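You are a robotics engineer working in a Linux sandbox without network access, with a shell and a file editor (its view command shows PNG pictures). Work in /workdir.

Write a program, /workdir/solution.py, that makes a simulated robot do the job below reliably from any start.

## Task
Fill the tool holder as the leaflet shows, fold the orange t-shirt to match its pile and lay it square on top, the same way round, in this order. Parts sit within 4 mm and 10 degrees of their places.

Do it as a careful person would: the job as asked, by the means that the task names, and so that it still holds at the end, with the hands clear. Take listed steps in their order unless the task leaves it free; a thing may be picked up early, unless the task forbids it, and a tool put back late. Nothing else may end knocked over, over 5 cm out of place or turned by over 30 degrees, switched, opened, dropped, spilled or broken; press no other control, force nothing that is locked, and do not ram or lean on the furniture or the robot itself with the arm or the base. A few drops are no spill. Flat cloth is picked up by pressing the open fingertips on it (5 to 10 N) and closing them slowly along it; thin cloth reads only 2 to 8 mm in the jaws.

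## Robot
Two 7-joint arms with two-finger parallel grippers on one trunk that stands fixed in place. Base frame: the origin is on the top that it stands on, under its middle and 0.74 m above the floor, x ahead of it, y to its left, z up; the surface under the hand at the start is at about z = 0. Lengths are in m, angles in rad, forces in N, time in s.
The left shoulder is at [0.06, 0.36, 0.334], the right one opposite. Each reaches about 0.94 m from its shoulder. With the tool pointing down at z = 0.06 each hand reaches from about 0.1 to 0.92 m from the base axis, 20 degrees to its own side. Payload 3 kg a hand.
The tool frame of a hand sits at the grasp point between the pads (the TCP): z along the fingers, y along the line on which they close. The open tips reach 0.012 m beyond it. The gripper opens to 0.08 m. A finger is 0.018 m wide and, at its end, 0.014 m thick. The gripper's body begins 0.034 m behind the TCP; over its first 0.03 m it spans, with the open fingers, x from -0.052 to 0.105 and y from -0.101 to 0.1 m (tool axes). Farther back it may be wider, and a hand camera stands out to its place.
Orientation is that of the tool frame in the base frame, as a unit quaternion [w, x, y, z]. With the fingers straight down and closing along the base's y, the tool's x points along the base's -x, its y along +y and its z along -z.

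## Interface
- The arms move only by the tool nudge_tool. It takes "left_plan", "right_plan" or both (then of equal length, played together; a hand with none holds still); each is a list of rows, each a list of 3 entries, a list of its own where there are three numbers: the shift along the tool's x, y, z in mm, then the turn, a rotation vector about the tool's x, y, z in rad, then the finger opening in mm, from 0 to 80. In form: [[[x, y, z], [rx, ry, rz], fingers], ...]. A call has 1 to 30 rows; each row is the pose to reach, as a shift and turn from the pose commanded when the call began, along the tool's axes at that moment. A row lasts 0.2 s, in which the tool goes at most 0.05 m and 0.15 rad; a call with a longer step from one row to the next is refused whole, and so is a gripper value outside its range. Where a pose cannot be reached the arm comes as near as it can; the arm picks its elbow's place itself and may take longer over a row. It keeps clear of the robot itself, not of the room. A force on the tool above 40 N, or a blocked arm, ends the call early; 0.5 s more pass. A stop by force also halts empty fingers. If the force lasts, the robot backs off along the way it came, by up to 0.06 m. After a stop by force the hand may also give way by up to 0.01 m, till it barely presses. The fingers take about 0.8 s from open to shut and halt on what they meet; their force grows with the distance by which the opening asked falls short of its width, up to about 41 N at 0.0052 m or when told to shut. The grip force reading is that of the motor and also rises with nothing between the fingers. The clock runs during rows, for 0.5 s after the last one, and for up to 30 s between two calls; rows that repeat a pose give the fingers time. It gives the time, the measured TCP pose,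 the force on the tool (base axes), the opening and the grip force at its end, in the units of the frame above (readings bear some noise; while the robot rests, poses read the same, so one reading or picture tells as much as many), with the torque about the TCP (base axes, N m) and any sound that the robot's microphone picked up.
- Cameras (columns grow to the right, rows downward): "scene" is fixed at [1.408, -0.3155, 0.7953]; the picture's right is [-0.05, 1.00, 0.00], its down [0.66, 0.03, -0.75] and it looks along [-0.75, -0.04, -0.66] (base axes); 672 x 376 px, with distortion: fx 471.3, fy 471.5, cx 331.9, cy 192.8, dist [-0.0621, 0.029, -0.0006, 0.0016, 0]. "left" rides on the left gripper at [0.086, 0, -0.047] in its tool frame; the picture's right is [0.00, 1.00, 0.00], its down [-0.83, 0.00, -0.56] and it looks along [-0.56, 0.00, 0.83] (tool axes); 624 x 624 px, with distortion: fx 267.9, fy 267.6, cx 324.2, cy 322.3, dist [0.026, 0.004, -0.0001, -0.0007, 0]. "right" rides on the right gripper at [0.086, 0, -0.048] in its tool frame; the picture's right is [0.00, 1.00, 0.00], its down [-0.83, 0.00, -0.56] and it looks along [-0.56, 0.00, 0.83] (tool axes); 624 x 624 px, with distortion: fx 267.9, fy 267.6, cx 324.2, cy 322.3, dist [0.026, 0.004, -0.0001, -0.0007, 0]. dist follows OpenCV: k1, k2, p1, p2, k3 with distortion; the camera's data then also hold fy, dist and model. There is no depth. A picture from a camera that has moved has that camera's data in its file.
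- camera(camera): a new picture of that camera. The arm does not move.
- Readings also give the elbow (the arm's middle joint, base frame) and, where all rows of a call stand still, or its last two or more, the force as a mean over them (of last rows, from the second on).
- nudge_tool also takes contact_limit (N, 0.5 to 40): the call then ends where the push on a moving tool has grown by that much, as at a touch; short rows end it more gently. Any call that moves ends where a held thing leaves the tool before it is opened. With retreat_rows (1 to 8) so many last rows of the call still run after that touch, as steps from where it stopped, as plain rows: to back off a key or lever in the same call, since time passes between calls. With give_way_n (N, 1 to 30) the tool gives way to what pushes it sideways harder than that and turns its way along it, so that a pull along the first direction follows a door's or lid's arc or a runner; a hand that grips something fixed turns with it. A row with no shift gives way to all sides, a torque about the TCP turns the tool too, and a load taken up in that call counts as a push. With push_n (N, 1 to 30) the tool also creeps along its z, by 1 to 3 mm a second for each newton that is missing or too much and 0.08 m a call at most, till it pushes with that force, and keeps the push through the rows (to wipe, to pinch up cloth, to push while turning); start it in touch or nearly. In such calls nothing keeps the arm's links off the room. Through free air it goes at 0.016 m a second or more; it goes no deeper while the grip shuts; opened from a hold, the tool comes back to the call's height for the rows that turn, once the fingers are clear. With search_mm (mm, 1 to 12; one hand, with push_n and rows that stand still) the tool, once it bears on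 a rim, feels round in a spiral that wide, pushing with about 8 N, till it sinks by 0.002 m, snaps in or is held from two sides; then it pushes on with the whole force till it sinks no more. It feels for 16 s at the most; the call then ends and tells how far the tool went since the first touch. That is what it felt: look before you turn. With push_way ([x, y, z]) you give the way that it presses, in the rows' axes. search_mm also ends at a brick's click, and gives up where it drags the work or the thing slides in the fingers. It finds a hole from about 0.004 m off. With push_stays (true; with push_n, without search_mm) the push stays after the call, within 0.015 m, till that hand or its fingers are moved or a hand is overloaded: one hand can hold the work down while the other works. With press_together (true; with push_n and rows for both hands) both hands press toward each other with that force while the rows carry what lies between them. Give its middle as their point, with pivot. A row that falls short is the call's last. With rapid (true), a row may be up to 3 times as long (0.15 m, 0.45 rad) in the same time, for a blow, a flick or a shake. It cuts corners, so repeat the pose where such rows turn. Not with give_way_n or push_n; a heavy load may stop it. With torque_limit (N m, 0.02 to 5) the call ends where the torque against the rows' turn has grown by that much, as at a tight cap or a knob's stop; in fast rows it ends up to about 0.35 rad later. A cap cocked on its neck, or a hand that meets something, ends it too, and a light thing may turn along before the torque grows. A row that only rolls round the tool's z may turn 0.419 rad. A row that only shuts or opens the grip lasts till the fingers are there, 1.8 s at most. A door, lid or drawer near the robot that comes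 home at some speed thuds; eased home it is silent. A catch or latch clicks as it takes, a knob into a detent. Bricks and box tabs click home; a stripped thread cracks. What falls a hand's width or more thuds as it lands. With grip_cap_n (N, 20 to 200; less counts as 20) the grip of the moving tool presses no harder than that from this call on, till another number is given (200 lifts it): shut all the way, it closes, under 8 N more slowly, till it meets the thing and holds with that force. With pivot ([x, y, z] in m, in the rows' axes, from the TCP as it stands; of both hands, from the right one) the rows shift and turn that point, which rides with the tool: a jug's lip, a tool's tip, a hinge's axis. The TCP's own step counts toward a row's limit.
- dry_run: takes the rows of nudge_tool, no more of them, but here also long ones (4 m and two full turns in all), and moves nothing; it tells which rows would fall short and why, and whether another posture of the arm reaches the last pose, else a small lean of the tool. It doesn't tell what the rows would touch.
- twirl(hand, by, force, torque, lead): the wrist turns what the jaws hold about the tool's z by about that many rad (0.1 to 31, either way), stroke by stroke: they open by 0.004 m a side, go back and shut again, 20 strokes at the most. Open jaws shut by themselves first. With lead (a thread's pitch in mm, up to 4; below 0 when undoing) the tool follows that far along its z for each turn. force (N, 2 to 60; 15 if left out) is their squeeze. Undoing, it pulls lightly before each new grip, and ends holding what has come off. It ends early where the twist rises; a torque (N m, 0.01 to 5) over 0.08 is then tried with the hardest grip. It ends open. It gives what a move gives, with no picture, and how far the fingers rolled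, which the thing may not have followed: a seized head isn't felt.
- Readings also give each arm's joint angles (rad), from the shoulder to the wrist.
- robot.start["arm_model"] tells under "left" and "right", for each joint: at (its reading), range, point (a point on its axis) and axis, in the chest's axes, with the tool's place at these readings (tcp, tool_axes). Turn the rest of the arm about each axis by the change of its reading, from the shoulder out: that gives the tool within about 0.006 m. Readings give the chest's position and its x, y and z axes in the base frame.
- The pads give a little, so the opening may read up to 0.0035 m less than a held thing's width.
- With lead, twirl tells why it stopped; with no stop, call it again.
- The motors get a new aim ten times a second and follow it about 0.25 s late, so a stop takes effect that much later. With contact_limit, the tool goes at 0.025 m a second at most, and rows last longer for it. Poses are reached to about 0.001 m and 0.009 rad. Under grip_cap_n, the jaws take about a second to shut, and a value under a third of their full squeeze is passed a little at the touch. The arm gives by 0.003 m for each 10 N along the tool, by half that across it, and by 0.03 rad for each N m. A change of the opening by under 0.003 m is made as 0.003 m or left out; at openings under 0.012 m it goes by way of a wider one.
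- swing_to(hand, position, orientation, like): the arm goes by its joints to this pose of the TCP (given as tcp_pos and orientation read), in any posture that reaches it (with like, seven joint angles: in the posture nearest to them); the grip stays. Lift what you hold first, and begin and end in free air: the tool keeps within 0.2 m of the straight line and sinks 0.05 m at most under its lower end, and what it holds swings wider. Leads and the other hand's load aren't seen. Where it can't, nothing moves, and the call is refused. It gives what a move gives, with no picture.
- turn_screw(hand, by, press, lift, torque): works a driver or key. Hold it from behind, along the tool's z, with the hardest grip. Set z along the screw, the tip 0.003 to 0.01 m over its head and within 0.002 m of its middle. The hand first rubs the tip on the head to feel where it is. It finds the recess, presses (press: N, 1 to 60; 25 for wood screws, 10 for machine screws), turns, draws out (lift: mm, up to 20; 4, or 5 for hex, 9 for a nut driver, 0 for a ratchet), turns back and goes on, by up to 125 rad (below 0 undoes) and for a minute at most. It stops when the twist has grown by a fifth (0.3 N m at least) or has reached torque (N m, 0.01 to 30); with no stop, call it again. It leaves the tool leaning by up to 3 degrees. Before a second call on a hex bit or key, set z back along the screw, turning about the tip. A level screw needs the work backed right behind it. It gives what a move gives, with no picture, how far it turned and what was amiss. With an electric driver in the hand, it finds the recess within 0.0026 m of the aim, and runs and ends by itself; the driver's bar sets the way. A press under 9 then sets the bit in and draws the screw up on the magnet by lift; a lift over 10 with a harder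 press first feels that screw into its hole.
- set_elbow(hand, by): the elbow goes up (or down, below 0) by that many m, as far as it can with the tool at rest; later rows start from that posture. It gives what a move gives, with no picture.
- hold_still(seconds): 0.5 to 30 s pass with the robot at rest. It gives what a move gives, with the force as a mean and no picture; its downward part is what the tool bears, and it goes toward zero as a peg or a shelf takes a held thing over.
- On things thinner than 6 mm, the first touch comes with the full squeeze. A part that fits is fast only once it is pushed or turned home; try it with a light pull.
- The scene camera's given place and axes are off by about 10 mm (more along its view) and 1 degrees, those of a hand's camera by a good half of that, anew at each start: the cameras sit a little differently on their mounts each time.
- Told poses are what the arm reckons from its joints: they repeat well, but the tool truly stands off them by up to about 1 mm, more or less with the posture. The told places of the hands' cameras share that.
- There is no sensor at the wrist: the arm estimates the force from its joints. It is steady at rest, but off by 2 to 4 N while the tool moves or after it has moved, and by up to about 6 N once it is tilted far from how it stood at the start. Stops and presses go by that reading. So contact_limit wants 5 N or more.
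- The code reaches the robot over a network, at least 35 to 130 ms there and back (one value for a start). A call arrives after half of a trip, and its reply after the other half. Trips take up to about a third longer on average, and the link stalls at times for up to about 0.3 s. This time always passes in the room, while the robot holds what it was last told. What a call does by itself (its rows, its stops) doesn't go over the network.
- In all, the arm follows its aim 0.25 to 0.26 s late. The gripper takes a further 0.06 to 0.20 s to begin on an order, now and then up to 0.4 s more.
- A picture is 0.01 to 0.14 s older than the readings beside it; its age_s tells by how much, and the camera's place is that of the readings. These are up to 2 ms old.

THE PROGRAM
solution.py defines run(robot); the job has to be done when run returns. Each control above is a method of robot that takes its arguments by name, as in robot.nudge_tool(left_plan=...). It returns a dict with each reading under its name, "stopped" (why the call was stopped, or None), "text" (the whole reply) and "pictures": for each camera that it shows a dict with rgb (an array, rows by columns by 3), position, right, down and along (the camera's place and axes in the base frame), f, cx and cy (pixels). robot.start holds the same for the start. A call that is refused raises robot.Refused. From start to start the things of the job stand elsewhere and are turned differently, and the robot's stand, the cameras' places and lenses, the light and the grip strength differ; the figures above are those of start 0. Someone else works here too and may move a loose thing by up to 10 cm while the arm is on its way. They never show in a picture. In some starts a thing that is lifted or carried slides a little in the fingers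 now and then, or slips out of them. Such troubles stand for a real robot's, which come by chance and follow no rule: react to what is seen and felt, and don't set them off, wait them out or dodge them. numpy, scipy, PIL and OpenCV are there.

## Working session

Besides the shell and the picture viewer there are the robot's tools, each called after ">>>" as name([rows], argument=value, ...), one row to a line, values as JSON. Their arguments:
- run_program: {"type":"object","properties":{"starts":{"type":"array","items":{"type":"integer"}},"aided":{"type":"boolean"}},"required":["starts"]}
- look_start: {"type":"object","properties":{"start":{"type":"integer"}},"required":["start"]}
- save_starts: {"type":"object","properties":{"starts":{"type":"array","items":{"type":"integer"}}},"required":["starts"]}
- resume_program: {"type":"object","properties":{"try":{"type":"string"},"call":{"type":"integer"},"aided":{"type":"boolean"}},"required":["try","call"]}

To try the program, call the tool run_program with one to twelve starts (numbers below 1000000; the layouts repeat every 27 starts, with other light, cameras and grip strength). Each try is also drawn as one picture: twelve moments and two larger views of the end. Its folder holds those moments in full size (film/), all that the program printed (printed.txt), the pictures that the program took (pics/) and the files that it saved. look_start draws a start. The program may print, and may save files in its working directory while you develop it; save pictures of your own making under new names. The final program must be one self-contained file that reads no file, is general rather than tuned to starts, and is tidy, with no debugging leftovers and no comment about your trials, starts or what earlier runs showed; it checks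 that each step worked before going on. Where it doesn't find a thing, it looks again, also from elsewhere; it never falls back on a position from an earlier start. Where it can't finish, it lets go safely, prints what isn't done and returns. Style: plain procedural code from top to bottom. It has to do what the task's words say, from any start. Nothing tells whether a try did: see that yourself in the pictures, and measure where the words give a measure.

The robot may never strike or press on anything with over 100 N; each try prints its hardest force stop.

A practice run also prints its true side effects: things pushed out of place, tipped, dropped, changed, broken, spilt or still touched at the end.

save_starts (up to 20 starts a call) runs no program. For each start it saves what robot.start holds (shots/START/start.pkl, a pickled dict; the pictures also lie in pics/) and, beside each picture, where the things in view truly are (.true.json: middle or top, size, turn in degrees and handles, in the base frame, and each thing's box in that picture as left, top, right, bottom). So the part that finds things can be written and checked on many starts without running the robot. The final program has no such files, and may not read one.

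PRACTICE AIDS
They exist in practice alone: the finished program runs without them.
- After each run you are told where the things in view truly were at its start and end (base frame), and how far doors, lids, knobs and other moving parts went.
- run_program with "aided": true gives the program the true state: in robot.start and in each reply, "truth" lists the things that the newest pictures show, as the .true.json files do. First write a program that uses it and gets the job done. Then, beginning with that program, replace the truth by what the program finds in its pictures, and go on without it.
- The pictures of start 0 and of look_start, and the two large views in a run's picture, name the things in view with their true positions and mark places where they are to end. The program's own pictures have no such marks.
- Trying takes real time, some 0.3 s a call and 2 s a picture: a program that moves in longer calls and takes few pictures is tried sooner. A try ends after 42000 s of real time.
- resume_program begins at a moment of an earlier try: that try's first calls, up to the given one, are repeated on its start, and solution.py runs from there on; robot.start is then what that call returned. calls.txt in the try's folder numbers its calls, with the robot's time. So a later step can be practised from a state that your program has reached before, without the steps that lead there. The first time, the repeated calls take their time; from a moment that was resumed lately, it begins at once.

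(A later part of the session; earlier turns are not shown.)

```bash
cd /workdir; cat src/e_cloth.py src/f_shirt.py
```

```text
# ---------------------------------------------------------------- finding the shirt and its pile

# A shirt's frame has x from the collar toward the hem or the fold, and y to the left of that.
PILE_TOP = 0.042
PARKED = np.array([0.4, 0.55, 0.25])  # where the left hand is out of the way and out of sight


def on_level(picture, pixels, z):
    lens = np.array([[picture['f'], 0, picture['cx']], [0, picture['fy'], picture['cy']], [0, 0, 1]])
    rays = cv2.undistortPoints(pixels.astype(float), lens, np.array(picture['dist']))[:, 0] @ picture['axes'][:2] + picture['axes'][2]
    return picture['place'] + rays * (z - picture['place'][2]) / rays[:, 2:]


def area(outline):
    return cv2.contourArea(outline[:, :2].astype(np.float32))


def orange_patches(picture, z):
    """The large orange things, taken to lie at the height z, as (outline, whether it is wholly in view)."""
    warm = tones(picture['rgb'])[..., 0] - KNOWN['bench'][0]
    core = cv2.morphologyEx((warm * picture['free'] > 1.4).astype(np.uint8), cv2.MORPH_OPEN, np.ones((3, 3)))
    contours = cv2.findContours(cv2.dilate(core, np.ones((3, 3))) & (warm > 0.8), cv2.RETR_EXTERNAL, cv2.CHAIN_APPROX_NONE)[0]
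    patches = [(on_level(picture, pixels, z), sample(picture['free'], pixels).min() > 0.9) for pixels in contours if len(pixels) > 100]
    return [(outline, whole) for outline, whole in patches if 0.015 < area(outline) < 0.4 and np.linalg.norm(outline.mean(0)) < 0.9]


def square_frames(outline):
    """The four frames that line up with most of an outline's edges."""
    steps = np.roll(outline, -8, 0) - np.roll(outline, 8, 0)
    yaws = np.arange(0, 90, 0.25)
    yaw = yaws[np.exp(4 * np.cos(4 * np.radians(heading(steps.T) - yaws[:, None]))).sum(1).argmax()]
    return [turn(UP, yaw + 90 * k) for k in range(4)]


def frame_like(outline, axes):
    return min(square_frames(outline), key=lambda frame: angle_between(frame, axes))


def farthest(points, x, y):
    return points[(points[:, :2] @ [x, y]).argmax()]


def bounds(outline, axes):
    """The middle and the size of the box round an outline."""
    low, high = np.percentile(outline @ axes, [1.5, 98.5], axis=0)
    return axes @ (low + high) / 2, (high - low)[:2]


def ink_map(picture, middle, axes, half):
    """The dark lines, of the print and the seams, on a level patch round a point; a pixel is 2 mm."""
    red = np.log(cv2.GaussianBlur(picture['rgb'][..., 0].astype(np.float32), (0, 0), 0.8) + 4)
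    spots = middle + at_height(grid(*[np.arange(-count, count + 1) * 0.002 for count in np.round(half / 0.002)]), 0) @ axes.T
    ink = sample(cv2.morphologyEx(red, cv2.MORPH_BLACKHAT, np.ones((7, 7))), project(picture, spots))
    return cv2.GaussianBlur(np.minimum(ink, 0.4), (0, 0), 1.5), spots


def print_middle(picture, outline):
    """The middle of the dark print on a folded shirt, which lies toward its fold."""
    middle = outline.mean(0)
    spots = (middle + np.linspace(0.1, 0.85, 30)[:, None, None] * (outline - middle))
    red = np.log(cv2.GaussianBlur(picture['rgb'][..., 0].astype(np.float32), (0, 0), 1) + 4)
    ink = sample(cv2.morphologyEx(red, cv2.MORPH_BLACKHAT, np.ones((9, 9))), project(picture, spots))
    return spots[ink > np.percentile(ink, 95)].mean(0)


def park_left(robot):
    if np.linalg.norm(pose('left')[0] - PARKED) > 0.05:
        travel(robot, 'left', PARKED, down(30), obstacles())


def look_down(robot, spot, z, yaw):
    """The outline of the orange thing nearest to a spot, from straight above it; looks again where it is cut off."""
    set_fingers(robot, 'right', 80)
    for height, slant in ((0.45, 0), (0.45, 0), (0.5, 30), (0.5, -30)):
        hand = down(yaw + slant, -17)
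        park_left(robot)
        travel(robot, 'right', at_height(spot, height) - hand @ [0.086, 0, -0.048], hand, obstacles())
        picture = photo(robot)
        patches = orange_patches(picture, z)
        if patches:
            outline, whole = min(patches, key=lambda patch: np.linalg.norm((patch[0].mean(0) - spot)[:2]))
            if whole and np.linalg.norm((outline.mean(0) - spot)[:2]) < 0.05:
                return outline, picture
            spot = outline.mean(0)
    raise RuntimeError('the shirt or its pile was not found')


def hull_of(outline):
    """Evenly spread points on an outline's convex hull."""
    corners = outline[ConvexHull(outline[:, :2]).vertices]
    return np.vstack([np.linspace(a, b, 1 + int(np.linalg.norm(b - a) / 0.0015), endpoint=False)
                      for a, b in zip(corners, np.roll(corners, -1, 0))])


def find_shirts(robot):
    """Notes roughly where the pile lies, and gives the shirt's middle."""
    for x, y, yaw in ((0.5, -0.1, 45), (0.35, 0.0, 0), (0.5, -0.25, 90), (0.3, -0.15, 45)):
        travel(robot, 'right', np.array([x, y, 0.42]), down(yaw, -20), obstacles())
        patches = sorted((outline for outline, _ in orange_patches(photo(robot), 0.02)), key=area)
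        if len(patches) > 1:
            KNOWN['pile'] = patches[-2].mean(0), None, None
            return patches[-1].mean(0)
    raise RuntimeError('the shirt and its pile were not found')


def measure_pile(robot):
    """Notes the pile's middle, frame and size."""
    outline, picture = look_down(robot, KNOWN['pile'][0], PILE_TOP - 0.008, 0)
    outline = hull_of(outline)
    axes = max(square_frames(outline), key=lambda frame: frame[:, 0] @ (print_middle(picture, outline) - outline.mean(0)))
    middle, size = bounds(outline, axes)
    KNOWN['pile'] = at_height(middle, 0), axes, size
    print('pile', uv(middle), heading(axes[:, 0]) - 45, size)


def measure_shirt(robot, spot, like, z):
    """The middle of the shirt's collar, its frame and its outline in that frame; like is about the frame expected."""
    outline, KNOWN['picture'] = look_down(robot, spot, z, 45)
    if like is None:
        like = max(square_frames(outline), key=lambda frame: np.sum(outline @ frame[:, 0] > (outline @ frame[:, 0]).max() - 0.015))
    axes = frame_like(outline, like)
    collar = at_height(farthest(outline @ axes, -1, 0.15) + farthest(outline @ axes, -1, -0.15), 0) / 2
    local = outline @ axes - collar
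    print('shirt', uv(axes @ collar), heading(axes[:, 0]) - 45, local.min(0)[:2], local.max(0)[:2])
    return axes @ collar, axes, local


def middle_of(shirt):
    origin, axes, outline = shirt
    return at_height(origin + axes @ bounds(outline, np.eye(3))[0], 0)


# ---------------------------------------------------------------- handling cloth

def go(robot, ways, step=0.03):
    return play(robot, rows_through(ways, step))


def holds_cloth(hand):
    return 0.0008 < NOW[hand + '_width'] < 0.015


def release(robot, hands):
    """Opens the hands where they are and lifts them off the cloth."""
    go(robot, {hand: [(*pose(hand), 30), (pose(hand)[0] + 0.05 * UP, pose(hand)[1], 45)] for hand in hands})


def pinch_rows(point, outward, axes, bite, thickness):
    """Rows in which the inner finger holds the cloth down, a bite from its edge, and the outer one scoops it up."""
    slope, opening = thickness / (bite + 0.015), bite + 0.012
    tilt, rows = turn(np.cross(UP, outward), np.degrees(slope)), []
    for width in np.linspace(opening, 0, 9):
        z = lowest_point(axes, 0) + max(thickness, slope * (width + 0.014)) - 0.0025
        rows.append((at_height(point - bite * outward, z) + tilt @ outward * width / 2, tilt @ axes, 1000 * width))
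    return [(rows[0][0] + z * UP, *rows[0][1:]) for z in (0.05, 0.03, 0.012, 0.004, 0)] + rows + rows[-1:] * 2


def pinch_edges(robot, edges, bite, thickness):
    """Pinches the cloth's edge at each hand's (point, outward direction, tool axes). Tells whether all hands hold cloth."""
    empty = sorted(edges, reverse=True)
    for part in (1, 0.7, 0.5):
        paths = {hand: pinch_rows(*edges[hand], bite, part * thickness) for hand in empty}
        for hand, ((place, axes, opening), *_) in paths.items():
            set_fingers(robot, hand, opening)
            if part == 1 and not travel(robot, hand, place, axes, obstacles()):
                raise RuntimeError('the shirt is out of reach')
        play(robot, paths)
        show('pinched')
        empty = [hand for hand in empty if not holds_cloth(hand)]
        if not empty:
            return True
        release(robot, empty)
    release(robot, edges)
    return False


def bow(start, end, height, count):
    """Rows that take a shut hand in a bow from one (place, axes) to another."""
    twist = Rotation.from_matrix(end[1] @ start[1].T).as_rotvec()
    return [(start[0] + (end[0] - start[0]) * (1 - np.cos(np.pi * t)) / 2 + height * np.sin(np.pi * t) * UP,
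             Rotation.from_rotvec(t * twist).as_matrix() @ start[1], 0) for t in np.arange(1, count + 1) / count]


def stroke_rows(place, axes, forward, length):
    """Rows that let go, stroke forward and back away upward while the front finger stays put."""
    rows = [(place, axes, 15)] + [(place + part * length * forward, axes, 25) for part in (0.1, 0.3, 0.55, 0.8, 1)]
    return rows + [(place + (length - back) * forward + z * UP, axes, opening)
                   for back, z, opening in ((0.003, 0.01, 31), (0.013, 0.025, 51), (0.025, 0.042, 75), (0.045, 0.06, 75))]


def stroke_out(robot, forward, length):
    """Lets go and strokes the pinched edge flat in each hand's forward direction, as far as that hand reaches."""
    lengths = dict.fromkeys(forward, length)
    while True:
        paths = {hand: stroke_rows(*pose(hand), forward[hand], lengths[hand]) for hand in forward}
        short = [hand for hand, count in rows_in_reach(robot, paths).items() if count < len(paths[hand]) and lengths[hand] > 0]
        if not short:
            print('   stroke', lengths)
            return play(robot, paths)
        lengths.update({hand: max(lengths[hand] - 0.012, 0) for hand in short})


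def slide(robot, spot, z, way):
    """Presses the open fingertips on the cloth at a spot and takes it through (shift, yaw) way points."""
    hand = down(way[0][1])
    set_fingers(robot, 'right', 80)
    if not travel(robot, 'right', at_height(spot, z + 0.055), hand, obstacles()):
        raise RuntimeError('the shirt is out of reach')
    move(robot, 'right', at_height(spot, z + 0.028))
    move(robot, 'right', at_height(spot, z + 0.004), step=0.004, contact_limit=6)
    show('pressed')
    start = pose('right')[0] - 0.0005 * UP
    go(robot, {'right': [(start + shift, down(yaw), 80) for shift, yaw in way]}, 0.015)
    rise(robot, 'right', z + 0.07)


# ---------------------------------------------------------------- folding the shirt

def shoulder_of(hand):
    return at_height(np.array(KNOWN['arms'][hand]['point'][0]), 0)


def turn_in_flap(robot, shirt, side, corners, creases):
    """Takes the corners over their creases, and slides the shirt until its other side is in reach. Gives the slide."""
    origin, axes, outline = shirt
    outward, bite = side * axes[:, 1], 0.025
    hands = {'left': axes @ down(0), 'right': axes @ down(0, -15)}
    if not pinch_edges(robot, {hand: (origin + axes @ corners[hand], outward, hands[hand]) for hand in corners}, bite, 0.003):
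        return 0
    hands['right'], paths = axes @ down(0, -30), {}
    for hand in corners:
        reach = max(side * corners[hand][1] - bite - creases[hand], 0.015)
        end = at_height(pose(hand)[0] - 2 * reach * outward, 0.024 if hand == 'left' else 0.028 - 0.004 * side)
        paths[hand] = bow((pose(hand)[0] + 0.006 * UP, pose(hand)[1]), (end, hands[hand]), 0.72 * reach, 14)
    play(robot, paths)
    show('over')
    shift = max(np.linalg.norm((origin + axes @ farthest(outline, 1, -side) - shoulder_of('left'))[:2]) - 0.765, 0)
    if shift:
        ends = {hand: at_height(paths[hand][-1][0], lowest_point(hands[hand], 0) + 0.004) for hand in corners}
        go(robot, {hand: [(ends[hand] + way, hands[hand], 0) for way in (0, shift * axes[:, 1], shift * axes[:, 1] + 0.008 * UP)]
                   for hand in corners}, 0.012)
    stroke_out(robot, dict.fromkeys(corners, -outward), 0.045)
    return shift


def fold_side(robot, shirt, side):
    """Folds the left (1) or right (-1) side in over the back, to half the pile's width."""
    half = KNOWN['pile'][2][1] / 2
    creases = {'left': half - 0.006, 'right': half + 0.003}
    for attempt in range(4):
        origin, axes, outline = shirt
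        corners = {'left': farthest(outline, 1, side) - [0.015, 0, 0], 'right': farthest(outline[outline[:, 0] < 0.28], 0, side) + [0.006, 0, 0]}
        corners = {hand: corner for hand, corner in corners.items() if side * corner[1] > half + 0.02}
        if not corners:
            return shirt
        if attempt < 3:
            shift = turn_in_flap(robot, shirt, side, corners, creases)
            shirt = measure_shirt(robot, origin + axes @ [0.22, shift - 0.03 * (side + 1), 0], axes, 0.004)
    raise RuntimeError('a side of the shirt would not fold in')


def draw_from_base(robot, shirt):
    """Slides the strip along until there is room for the hands between its collar and the right arm's base."""
    for _ in range(3):
        origin, axes, _ = shirt
        lacking = 0.217 - (origin - shoulder_of('right')) @ axes[:, 0]
        if lacking < 0.006:
            return shirt
        yaw = heading(axes[:, 0])
        slide(robot, origin + 0.36 * axes[:, 0], 0.004, [(0, yaw), (lacking * axes[:, 0], yaw)])
        shirt = measure_shirt(robot, middle_of(shirt) + lacking * axes[:, 0], axes, 0.005)
    raise RuntimeError('the shirt would not slide')


def fold_collar(robot, shirt):
    """Takes the strip by its shoulders and lays them on its hem, so that the front comes up."""
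    bite, length = 0.031, KNOWN['pile'][2][0]
    for _ in range(3):
        origin, axes, outline = shirt
        along, upper = axes[:, 0], outline[outline[:, 0] < 0.1]
        hands = {'left': axes @ down(-90, 14), 'right': axes @ down(90, 14)}
        ys = {'left': upper[:, 1].max() - 0.021, 'right': upper[:, 1].min() + 0.021}
        spots = {hand: np.array([upper[abs(upper[:, 1] - y) < 0.004, 0].min(), y, 0]) for hand, y in ys.items()}
        if not pinch_edges(robot, {hand: (origin + axes @ spots[hand], -along, hands[hand]) for hand in HANDS}, bite, 0.0035):
            shirt = measure_shirt(robot, middle_of(shirt), axes, 0.005)
            continue
        peek(robot, 'shut')
        ways, last = {}, {'left': turn([0, 1, 0], 30) @ down(-90, 18), 'right': turn([0, 1, 0], 20) @ down(90, 5)}
        for hand in HANDS:
            start, reach = pose(hand)[0] + 0.008 * UP, length + 0.012 - spots[hand][0] - bite
            end = at_height(start + axes @ [2 * reach, 0.05 * ys[hand], 0], 0.036), axes @ last[hand]
            ways[hand] = bow((start, pose(hand)[1]), end, 0.7 * reach, 20)
        go(robot, ways, 0.035)
        show('over'); peek(robot, 'over')
        stroke_out(robot, dict.fromkeys(HANDS, along), 0.03)
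        shirt = measure_shirt(robot, origin + 0.37 * along, turn(UP, 180) @ axes, 0.015)
        if abs(np.ptp(shirt[2][:, 0]) - length) < 0.04:
            return shirt
        break
    raise RuntimeError('the shirt would not fold in half')


def turn_round(robot, shirt):
    """Slides the folded shirt before its pile and turns it the same way round."""
    middle, square, _ = KNOWN['pile']
    along = turn(UP, 180) @ shirt[1][:, 0]
    goal = middle - 0.33 * square[:, 1]
    goal -= max((goal - middle_of(shirt)) @ along + 0.06, 0) * along
    for _ in range(3):
        spot = middle_of(shirt)
        spin = (heading(square[:, 0]) - heading(shirt[1][:, 0]) + 90) % 360 - 90
        if abs(spin) < 15 and np.linalg.norm(goal - spot) < 0.04:
            return shirt
        first = min(215 - 1.05 * spin, 45)
        slide(robot, spot, 0.01, [(0, first)] + [(goal - spot, first + part * spin) for part in (0.1, 0.58, 1.05)])
        shirt = measure_shirt(robot, goal, square, 0.015)
    raise RuntimeError('the folded shirt would not turn')


# How the hands may be turned as they land on the pile, the gentlest first: yaw, lean and roll in the pile's frame.
LANDINGS = {'left': [(-15, -40, 5), (-30, -45, 10), (-45, -45, 10)], 'right': [(0, -20, 5), (10, -10, 15), (25, 0, 20)]}


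def landing_paths(robot, xs, y):
    """Paths that draw the pinched edge over the pile, to y in its frame or as near to that as both hands get."""
    middle, square, _ = KNOWN['pile']
    choices = dict.fromkeys(HANDS, 0)
    while y > 0:
        ways = {}
        for hand in HANDS:
            (start, frame), end = pose(hand), middle + square @ [xs[hand], y, PILE_TOP + 0.033]
            yaw, lean, roll = LANDINGS[hand][choices[hand]]
            last = square @ turn(UP, yaw) @ turn([1, 0, 0], roll) @ down(0, lean)
            ways[hand] = [(start + 0.02 * UP + 0.005 * square[:, 1], frame, 0), (end + square @ [0, -0.26, 0.03], frame, 0),
                          (end + square @ [0, -0.02, 0.015], last, 0), (end, last, 0)]
        tried = {hand: way + stroke_rows(*way[-1][:2], square[:, 1], 0.008)[5:] for hand, way in ways.items()}
        short = [hand for hand, count in rows_in_reach(robot, tried).items() if count < len(tried[hand])]
        if not short:
            print('   landing', choices, round(y, 3))
            return rows_through(ways, 0.02)
        y -= 0.008 * all(choices[hand] == len(LANDINGS[hand]) - 1 for hand in short)
        choices.update({hand: min(choices[hand] + 1, len(LANDINGS[hand]) - 1) for hand in short})
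    raise RuntimeError('the pile is out of reach')


def draw_onto_pile(robot, shirt):
    """Takes the folded shirt by the side next to the pile and draws it up on top."""
    bite, square = 0.032, KNOWN['pile'][1]
    for _ in range(3):
        origin, axes, outline = shirt
        middle, (length, width) = bounds(outline, np.eye(3))
        xs = {'left': length / 2 - 0.04, 'right': 0.05 - length / 2}
        hands = {'left': axes @ down(-8, -35), 'right': axes @ down(0, -12)}
        edges = {hand: origin + axes @ [middle[0] + x, outline[abs(outline[:, 0] - middle[0] - x) < 0.015, 1].max(), 0] for hand, x in xs.items()}
        if pinch_edges(robot, {hand: (edges[hand], np.cross(UP, np.cross(hands[hand][:, 1], UP)), hands[hand]) for hand in HANDS}, bite, 0.01):
            play(robot, landing_paths(robot, xs, width / 2 - bite - 0.005))
            show('on'); peek(robot, 'on')
            stroke_out(robot, {hand: np.cross(UP, np.cross(pose(hand)[1][:, 1], UP)) for hand in HANDS}, 0.03)
            go(robot, {hand: [(pose(hand)[0] + square @ [0.4 * xs[hand], -0.18, 0.05], square @ down(0, -20), 80)] for hand in HANDS})
            show('out')
            return shirt
        shirt = measure_shirt(robot, middle_of(shirt), axes, 0.015)
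    raise RuntimeError('the folded shirt could not be taken up')


def offset_on_pile(picture, pattern, size):
    """Where the pattern of the shirt's front shows on the pile, as (likeness, shift in the pile's frame, turn)."""
    middle, square, _ = KNOWN['pile']
    matches = []
    for yaw in range(-25, 26):
        ink, spots = ink_map(picture, middle + (PILE_TOP + 0.013) * UP, square @ turn(UP, yaw), size / 2 + 0.08)
        _, likeness, _, (column, row) = cv2.minMaxLoc(cv2.matchTemplate(ink, pattern, cv2.TM_CCOEFF_NORMED))
        matches.append((likeness, at_height((spots[row + pattern.shape[0] // 2, column + pattern.shape[1] // 2] - middle) @ square, 0), yaw))
    return max(matches, key=lambda match: match[0])


def square_up(robot, shirt):
    """Slides the shirt on the pile until their edges agree."""
    middle, square, _ = KNOWN['pile']
    size = bounds(shirt[2], np.eye(3))[1]
    pattern = ink_map(KNOWN['picture'], middle_of(shirt) + 0.013 * UP, shirt[1], size / 2 - 0.015)[0]
    for attempt in range(4):
        outline, picture = look_down(robot, middle, PILE_TOP, 0)
        likeness, shift, yaw = offset_on_pile(picture, pattern, size)
        print('   on pile', round(likeness, 2), shift, yaw, [(t['centre'], t.get('yaw')) for t in NOW['truth'] if 'shirt' in t['name']])
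        if likeness < 0.5:
            raise RuntimeError('the front of the shirt does not show on the pile')
        if abs(shift).max() + 0.002 * abs(yaw) < 0.012 or attempt == 3:
            return
        first = heading(square[:, 1])
        slide(robot, middle + square @ shift * 0.5, PILE_TOP + 0.01, [(0, first), (-1.15 * square @ shift, first - 1.5 * yaw)])
```

```bash
cd /workdir; cat src/c_find.py
```

```text
# ---------------------------------------------------------------- finding the holder

# The holder's frame has x from the row of holes toward the pockets and y from the crayons toward the flask.
BLOCK = np.array([0.0775, 0.110, 0.050])  # half width, half length, height
# Each tool in the leaflet's order: the middle of its hole, the hole's radius and the height of its floor.
SEATS = {'white crayon': (-0.0425, -0.0851, 0.0101, 0.008), 'black crayon': (-0.0425, -0.0381, 0.0101, 0.008),
         'plumb bob': (-0.0425, 0.015, 0.0147, 0.004), 'chalk flask': (-0.0425, 0.075, 0.0186, 0.008),
         'chalk reel': (0.0375, -0.0203, 0.027, 0.037), 'pocket tape': (0.0375, 0.070, 0.0266, 0.037)}
LOOKOUTS = [(0.68, -0.42, 0), (0.62, -0.2, 0), (0.72, -0.5, 135), (0.7, -0.3, 135), (0.5, -0.35, 45)]  # x, y, yaw


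def on_holder(points, holder=None):
    x, y, yaw = KNOWN['holder'] if holder is None else holder
    return np.asarray(points) @ turn(UP, np.degrees(yaw)).T + [x, y, 0]


def holder_outline():
    """Points on the rims of the block and its holes, and the rims' directions there."""
    corners = np.array([[-1, -1, 1], [1, -1, 1], [1, 1, 1], [-1, 1, 1]]) * BLOCK
    curves = [np.linspace(corners[k - 1], corners[k], 26)[1:-1] for k in range(4)]
    for name, (x, y, radius, _) in SEATS.items():
        rim = ring(radius, BLOCK[2]) + [x, y, 0]
        if name == 'chalk reel':
            curves += [np.linspace((x + side * 0.0257, y - 0.0084, BLOCK[2]), (x + side * 0.009, y - 0.0727, BLOCK[2]), 10)[1:-1]
                       for side in (-1, 1)]
            rim = rim[:11]
        curves.append(rim)
    tangents = np.vstack([np.gradient(curve, axis=0, edge_order=2) for curve in curves])
    return np.vstack(curves), tangents / np.linalg.norm(tangents, axis=1, keepdims=True)


def spot_holder(picture, middle, span, yaws):
    """The best match of a wooden block with a row of dark holes, as (score, (x, y, yaw))."""
    count = int(span / 0.002) + 75
    offsets = grid(*[np.arange(-count, count + 1) * 0.002] * 2)
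    pixels = project(picture, at_height(offsets + middle[:2], BLOCK[2]))
    warm, _, light = sample(tones(picture['rgb']), pixels).transpose(2, 0, 1)
    free = sample(picture['free'], pixels)
    wood = np.clip(warm / 0.3, -1, 1) * free
    dark = np.clip((cv2.GaussianBlur(light, (0, 0), 7) - cv2.GaussianBlur(light, (0, 0), 1.5)) / 0.35, -1, 1) * free
    matches = []
    for yaw in yaws:
        local = offsets[count - 75:count + 76, count - 75:count + 76] @ turn(UP, np.degrees(yaw))[:2, :2]
        outside = (abs(local) - BLOCK[:2]).max(2)
        rim = 1.0 * (abs(outside + 0.0075) < 0.0075) - (abs(outside - 0.0125) < 0.0075)
        holes = [np.linalg.norm(local - [x, y], axis=2) < 0.7 * radius for x, y, radius, _ in list(SEATS.values())[:4]]
        score = cv2.filter2D(wood, -1, rim / abs(rim).sum()) + cv2.filter2D(dark, -1, sum(k / k.sum() for k in holes) / 4)
        score = score[75:-75, 75:-75]
        matches.append((score.max(), np.r_[offsets[75:-75, 75:-75].reshape(-1, 2)[score.argmax()] + middle[:2], yaw]))
    return max(matches, key=lambda match: match[0])


def calibrate(pictures, holder):
    """Fits the camera's mount and the holder's pose to the holder's rims; also gives the share of them that fit."""
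    play_in_mount = np.array([0.006, 0.006, 0.01, 0.01, 0.01, 0.01])
    seen = [project(picture, at_height(spot_holder(picture, holder, 0.04, holder[2] + np.radians([-4, -2, 0, 2, 4]))[1], BLOCK[2]))
            for picture in pictures]

    def middle_misses(x):
        return np.concatenate([project(mounted(picture, x), at_height(x[6:], BLOCK[2])) - pixel
                               for picture, pixel in zip(pictures, seen)] + [3 * x[:6] / play_in_mount])

    def rim_misses(x):
        return np.concatenate([((project(mounted(picture, x), on_holder(points, x[6:])) - pixels) * normals).sum(1)[good]
                               for picture, (pixels, normals, good) in zip(pictures, edges)] + [0.3 * x[:6] / play_in_mount])

    points, tangents = holder_outline()
    x = np.r_[least_squares(middle_misses, np.r_[np.zeros(6), holder[:2]], x_scale=0.01).x, holder[2]]
    for reach in (12, 9, 6, 4, 3, 2):
        edges = [edges_near(mounted(picture, x), on_holder(points, x[6:]), on_holder(tangents, (0, 0, x[8])), reach)
                 for picture in pictures]
        fit = least_squares(rim_misses, x, loss='cauchy', f_scale=max(0.4, reach / 6), x_scale=0.01)
        x = fit.x
    return x[:6], x[6:], np.sum(abs(fit.fun) < 0.7) / len(pictures) / len(points)


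def obstacles(without=None):
    """Points on all that the hands must keep off: the camera post, the holder, the leaflet, the pile and the tools."""
    clouds = [np.vstack([ring(0.045 if z < 0.1 else 0.025, z, 8) for z in np.arange(0, 0.8, 0.03)]) + [0.007, -0.007, 0]]
    if 'holder' in KNOWN:
        top = at_height(grid(np.linspace(-1, 1, 17), np.linspace(-1, 1, 23)).reshape(-1, 2), 1.0) * BLOCK
        y, z = grid(np.arange(-0.35, 0.24, 0.02), np.arange(0, 0.28, 0.02)).reshape(-1, 2).T
        clouds += [on_holder(top), on_holder(np.c_[-0.115 - 0.6 * z, y, z])]
    if 'pile' in KNOWN:
        clouds += [at_height(KNOWN['pile'][0] + ring(radius, 0), 0.045) for radius in (0.04, 0.08, 0.12)]
    return np.vstack(clouds + [tool_points(name) @ axes.T + foot for name, (foot, axes) in PLACES.items() if name != without])


def find_holder(robot):
    """Finds the holder and, from several views of it, how the camera sits on the hand."""
    for x, y, yaw in LOOKOUTS:
        travel(robot, 'right', np.array([x, y, 0.25]), down(yaw), obstacles())
        pictures = [photo(robot)]
        score, holder = spot_holder(pictures[0], np.array([x, y]), 0.25, np.radians(np.arange(0, 360, 5)))
        if score < 0.6:
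            continue
        KNOWN['holder'] = holder
        for side in (-90, 0, 90):
            travel(robot, 'right', at_height(holder, 0.16), down(np.degrees(holder[2]) + side), obstacles())
            pictures.append(photo(robot))
        mount, holder, share = calibrate(pictures, holder)
        if share > 0.5:
            KNOWN.update(mount=mount, holder=holder, bench=bench_tone(pictures[0]))
            return
    raise RuntimeError('the holder was not found')


# ---------------------------------------------------------------- finding the tools

def lathed(corners, *profile):
    return np.array([ring(radius, z, corners) for radius, z in profile])


# Each tool as it stands in the holder: convex parts, given as stacks of rings, by their colours.
# The reel's x points to its round end.
CRAYON = lathed(6, (0.0101, 0), (0.0101, 0.096), (0.003, 0.112))
TEARDROP = np.vstack([np.roll(ring(0.026, 0, 24), 7, 0)[:15], [[-0.072, 0.008, 0], [-0.072, -0.008, 0]]])
PARTS = {'white crayon': {'grey': CRAYON}, 'black crayon': {'grey': CRAYON},
         'plumb bob': {'brass': lathed(6, (0.001, 0), (0.0146, 0.022), (0.0146, 0.0745), (0.009, 0.08)),
                       'grey': lathed(12, (0.0064, 0.08), (0.0064, 0.089))},
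         'chalk flask': {'blue': lathed(20, (0.018, 0), (0.018, 0.0665), (0.0116, 0.077)),
                         'red': lathed(20, (0.0115, 0.077), (0.0115, 0.081), (0.003, 0.102))},
         'chalk reel': {'red': np.array([TEARDROP, TEARDROP + [0, 0, 0.0275]]), 'grey': lathed(20, (0.012, 0.0275), (0.012, 0.029))},
         'pocket tape': {'green': lathed(24, (0.026, 0), (0.026, 0.028)), 'grey': lathed(20, (0.0168, 0.0285), (0.0168, 0.03))}}
RODS = ('white crayon', 'black crayon', 'plumb bob')
FLAT = ('chalk reel', 'pocket tape')


def body(name):
    return next(iter(PARTS[name].values())).reshape(-1, 3)


def tool_points(name):
    """Points spread over a tool's surface, in its own frame."""
    clouds = []
    for part in PARTS[name].values():
        rings = np.concatenate([part, part[-1:] * [0, 0, 1]])
        clouds += [np.linspace(a, b, 2 + int(abs(a - b).max() / 0.01)).reshape(-1, 3) for a, b in zip(rings, rings[1:])]
    cloud = np.vstack(clouds)
    return cloud[np.unique(np.round(cloud / 0.005), axis=0, return_index=True)[1]]


def is_lying(axes):
    return abs(axes[2, 2]) < 0.7


def resting(name, x, lying, z):
    """The pose of a tool that stands or lies at the height z with its middle and yaw given by x."""
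    axes = turn(UP, np.degrees(x[2]))
    if lying:
        axes = axes @ np.array([[0, 0, 1], [0, -1, 0], [1, 0, 0]])
    middle = axes @ (body(name).min(0) + body(name).max(0)) / 2
    return np.array([x[0] - middle[0], x[1] - middle[1], z - 0.85 ** (name in RODS) * (body(name) @ axes[2]).min()]), axes


def evidence(name, picture, hues):
    """For each part of a tool, the row sums of a map: 1 where its colour shows, -1 where it plainly does not."""
    maps = {}
    for colour in PARTS[name]:
        others = sum(hues[other] for other in PARTS[name] if other != colour) if not maps else 0
        against = np.clip(1 - hues[colour] - others, 0, 1) * (0.15 + 0.85 * hues['lit'])
        maps[colour] = np.cumsum((hues[colour] - against) * picture['free'], 1)
    return maps


def fit_to(name, picture, maps, foot, axes):
    """The evidence inside a tool's outline at this pose, and the outline's area."""
    return np.sum([cover(maps[colour], project(picture, part.reshape(-1, 3) @ axes.T + foot)) for colour, part in PARTS[name].items()], 0)


def best_fit(score, x, steps):
    simplex = np.vstack([x, x + np.diag(steps)])
    return minimize(lambda x: -score(x), x, method='Nelder-Mead', options={'initial_simplex': simplex, 'xatol': 2e-4, 'fatol': 1, 'maxfev': 250}).x


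@cache
def wireframe(name):
    """Points along the edges of a tool's parts, the edges' directions and the normals of the faces on their two sides."""
    rows = []
    for part in PARTS[name].values():
        hull = ConvexHull(part.reshape(-1, 3))
        for face, k in np.ndindex(hull.neighbors.shape):
            a, b = hull.points[np.delete(hull.simplices[face], k)]
            normals, length = hull.equations[[face, hull.neighbors[face, k]], :3], np.linalg.norm(b - a)
            if face < hull.neighbors[face, k] and normals[0] @ normals[1] < 0.999:
                rows += [(a + t * (b - a), (b - a) / length, *normals) for t in np.arange(0.5, 1 + length // 0.003) / (1 + length // 0.003)]
    return np.array(rows).transpose(1, 0, 2)


def edge_fit(name, picture, edges, poses):
    """For each of some nearby poses, how well the tool's outline and creases lie on the picture's edges; 1 is perfect."""
    points, tangents, *normals = wireframe(name)
    foot, axes = poses[len(poses) // 2]
    one, other = ((((picture['place'] - foot) @ axes - points) * normal).sum(1) > 0 for normal in normals)
    shown = (one != other) | (one & ((normals[0] * normals[1]).sum(1) < 0.93))
    points, tangents = points[shown], tangents[shown]
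    along = (project(picture, (points + 1e-3 * tangents) @ axes.T + foot) - project(picture, points @ axes.T + foot)) @ [1, 1j]
    found = sample(edges, project(picture, np.array([points @ axes.T + foot for foot, axes in poses])))
    return -((found @ [1, -1j]) @ (along ** 2 / abs(along))).real / abs(along).sum()


def is_pale(picture, hues, foot, axes):
    """Tells a white crayon that lies at this pose from a black one, in sun or shade."""
    line = foot + np.linspace(0.01, 0.09, 15)[:, None] * axes[:, 2]
    light = [sample(hues['light'], project(picture, line + side * axes[:, 1] + z * UP))[:, 0]
             for side, z in ((-0.006, 0.005), (0, 0.0085), (0.006, 0.005), (-0.022, -0.008), (0.022, -0.008))]
    return np.median(2 * np.median(light[:3], 0) - np.mean(light[3:], 0)) > -0.5


def candidates(name, picture, hues, lying, z):
    """Spots at the height z where a tool's colour gathers."""
    local = at_height(grid(np.arange(-0.2, 0.4, 0.003), np.arange(-0.33, 0.6, 0.003)), z + (0.01 if lying else 0.025))
    spots = on_holder(local)
    top = sample(hues[next(iter(PARTS[name]))] * picture['free'], project(picture, spots))
    blobs = cv2.GaussianBlur(top, (0, 0), 5) - cv2.GaussianBlur(top, (0, 0), 15)
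    over_holder = (abs(local[..., :2]) < BLOCK[:2]).all(2)
    peaks = (blobs == cv2.dilate(blobs, np.ones((9, 9)))) & (blobs > 0.04) & (over_holder == (z > 0))
    peaks &= (local[..., 0] > -0.12) | (local[..., 1] > 0.25)
    return spots[peaks][np.argsort(-blobs[peaks])[:12]]


def match_near(name, picture, hues, maps, place_of, leeway):
    """The pose place_of(x), x within the leeway, that fits best by edges and colours, and its likeness; 1 is perfect."""
    def likeness(x):
        total, area = fit_to(name, picture, maps, *place_of(x))
        return 0.7 * edge_fit(name, picture, hues['edges'], [place_of(x)])[0] + 0.3 * total / area

    near = np.array(list(product(*[np.linspace(-1, 1, count) for count in (17, 11, 7)]))) * leeway
    fits = edge_fit(name, picture, hues['edges'], [place_of(x) for x in near])
    x = best_fit(likeness, max(near[np.argsort(-fits)[:12]], key=likeness), np.array(leeway) / 8)
    return likeness(x), place_of(x)


def matches_at(name, picture, hues, maps, spot, lying, z):
    """The poses near a spot in which a tool shows best, one for each way round, as (likeness, (foot, axes))."""
    def coverage(x):
        return fit_to(name, picture, maps, *resting(name, x, lying, z))[0]

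    matches = []
    for yaws in np.linspace(0, 2 * np.pi, 25)[:-1].reshape(2, -1) if lying or name == 'chalk reel' else [[0]]:
        rough = best_fit(coverage, max((np.r_[spot[:2], yaw] for yaw in yaws), key=coverage), [0.008, 0.008, 0.15])
        frame = turn(UP, np.degrees(rough[2]))
        score, place = match_near(name, picture, hues, maps, lambda x: resting(name, rough + frame @ x, lying, z), [0.009, 0.005, 0.06])
        if 'crayon' not in name or is_pale(picture, hues, *place) == (name == 'white crayon'):
            matches.append((score - 0.1 * (z > 0) - 0.1 * (lying and name not in RODS), place))
    return matches


def spot_tool(name, picture, hues):
    """The pose in which a loose tool shows best in the picture, or None."""
    maps, matches = evidence(name, picture, hues), [(0.6 if 'crayon' in name else 0.3, None)]
    for lying, z in product([True] if name in RODS else [False, True] if name == 'chalk flask' else [False], (0, BLOCK[2])):
        for spot in candidates(name, picture, hues, lying, z):
            matches += matches_at(name, picture, hues, maps, spot, lying, z)
    return max(matches, key=lambda match: match[0])[1]


def spot_tools(picture):
    """Notes where the loose tools are that the picture shows."""
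    hues = colours(picture)
    found = {name: spot_tool(name, picture, hues) for name in SEATS if name not in DONE}
    PLACES.update({name: place for name, place in found.items() if place is not None})


def seat_of(name):
    x, y, _, floor = SEATS[name]
    return on_holder([x, y, floor]), turn(UP, np.degrees(KNOWN['holder'][2]) + 90)


def shows_in_seat(name, picture):
    """Tells whether a tool's colours fill its outline where it is to stand out of the holder."""
    (foot, axes), hues = seat_of(name), colours(picture)
    outline = project(picture, np.maximum(tool_points(name) @ axes.T + foot, [-np.inf, -np.inf, BLOCK[2]]))
    total, area = cover(np.cumsum(np.max([hues[colour] for colour in PARTS[name]], 0) * picture['free'], 1), outline)
    print('  in seat', name, round(total / area, 2))
    return total / area > 0.33


def look_again(name, picture, foot, axes):
    """A tool's pose from close by, or None where it is not within a few mm of the pose expected."""
    ahead = np.cross(pose('right')[1][:, 1], UP)
    middle = foot + axes @ body(name).mean(0)

    def place_of(x):
        spin = turn(UP, np.degrees(x[2]) * (is_lying(axes) or name == 'chalk reel'))
        return middle + x[0] * ahead + x[1] * np.cross(UP, ahead) + spin @ (foot - middle), spin @ axes

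    hues = colours(picture)
    score, place = match_near(name, picture, hues, evidence(name, picture, hues), place_of, [0.012, 0.006, 0.06])
    return place if score > 0.4 and np.linalg.norm(place[0] - foot) < 0.012 else None
```

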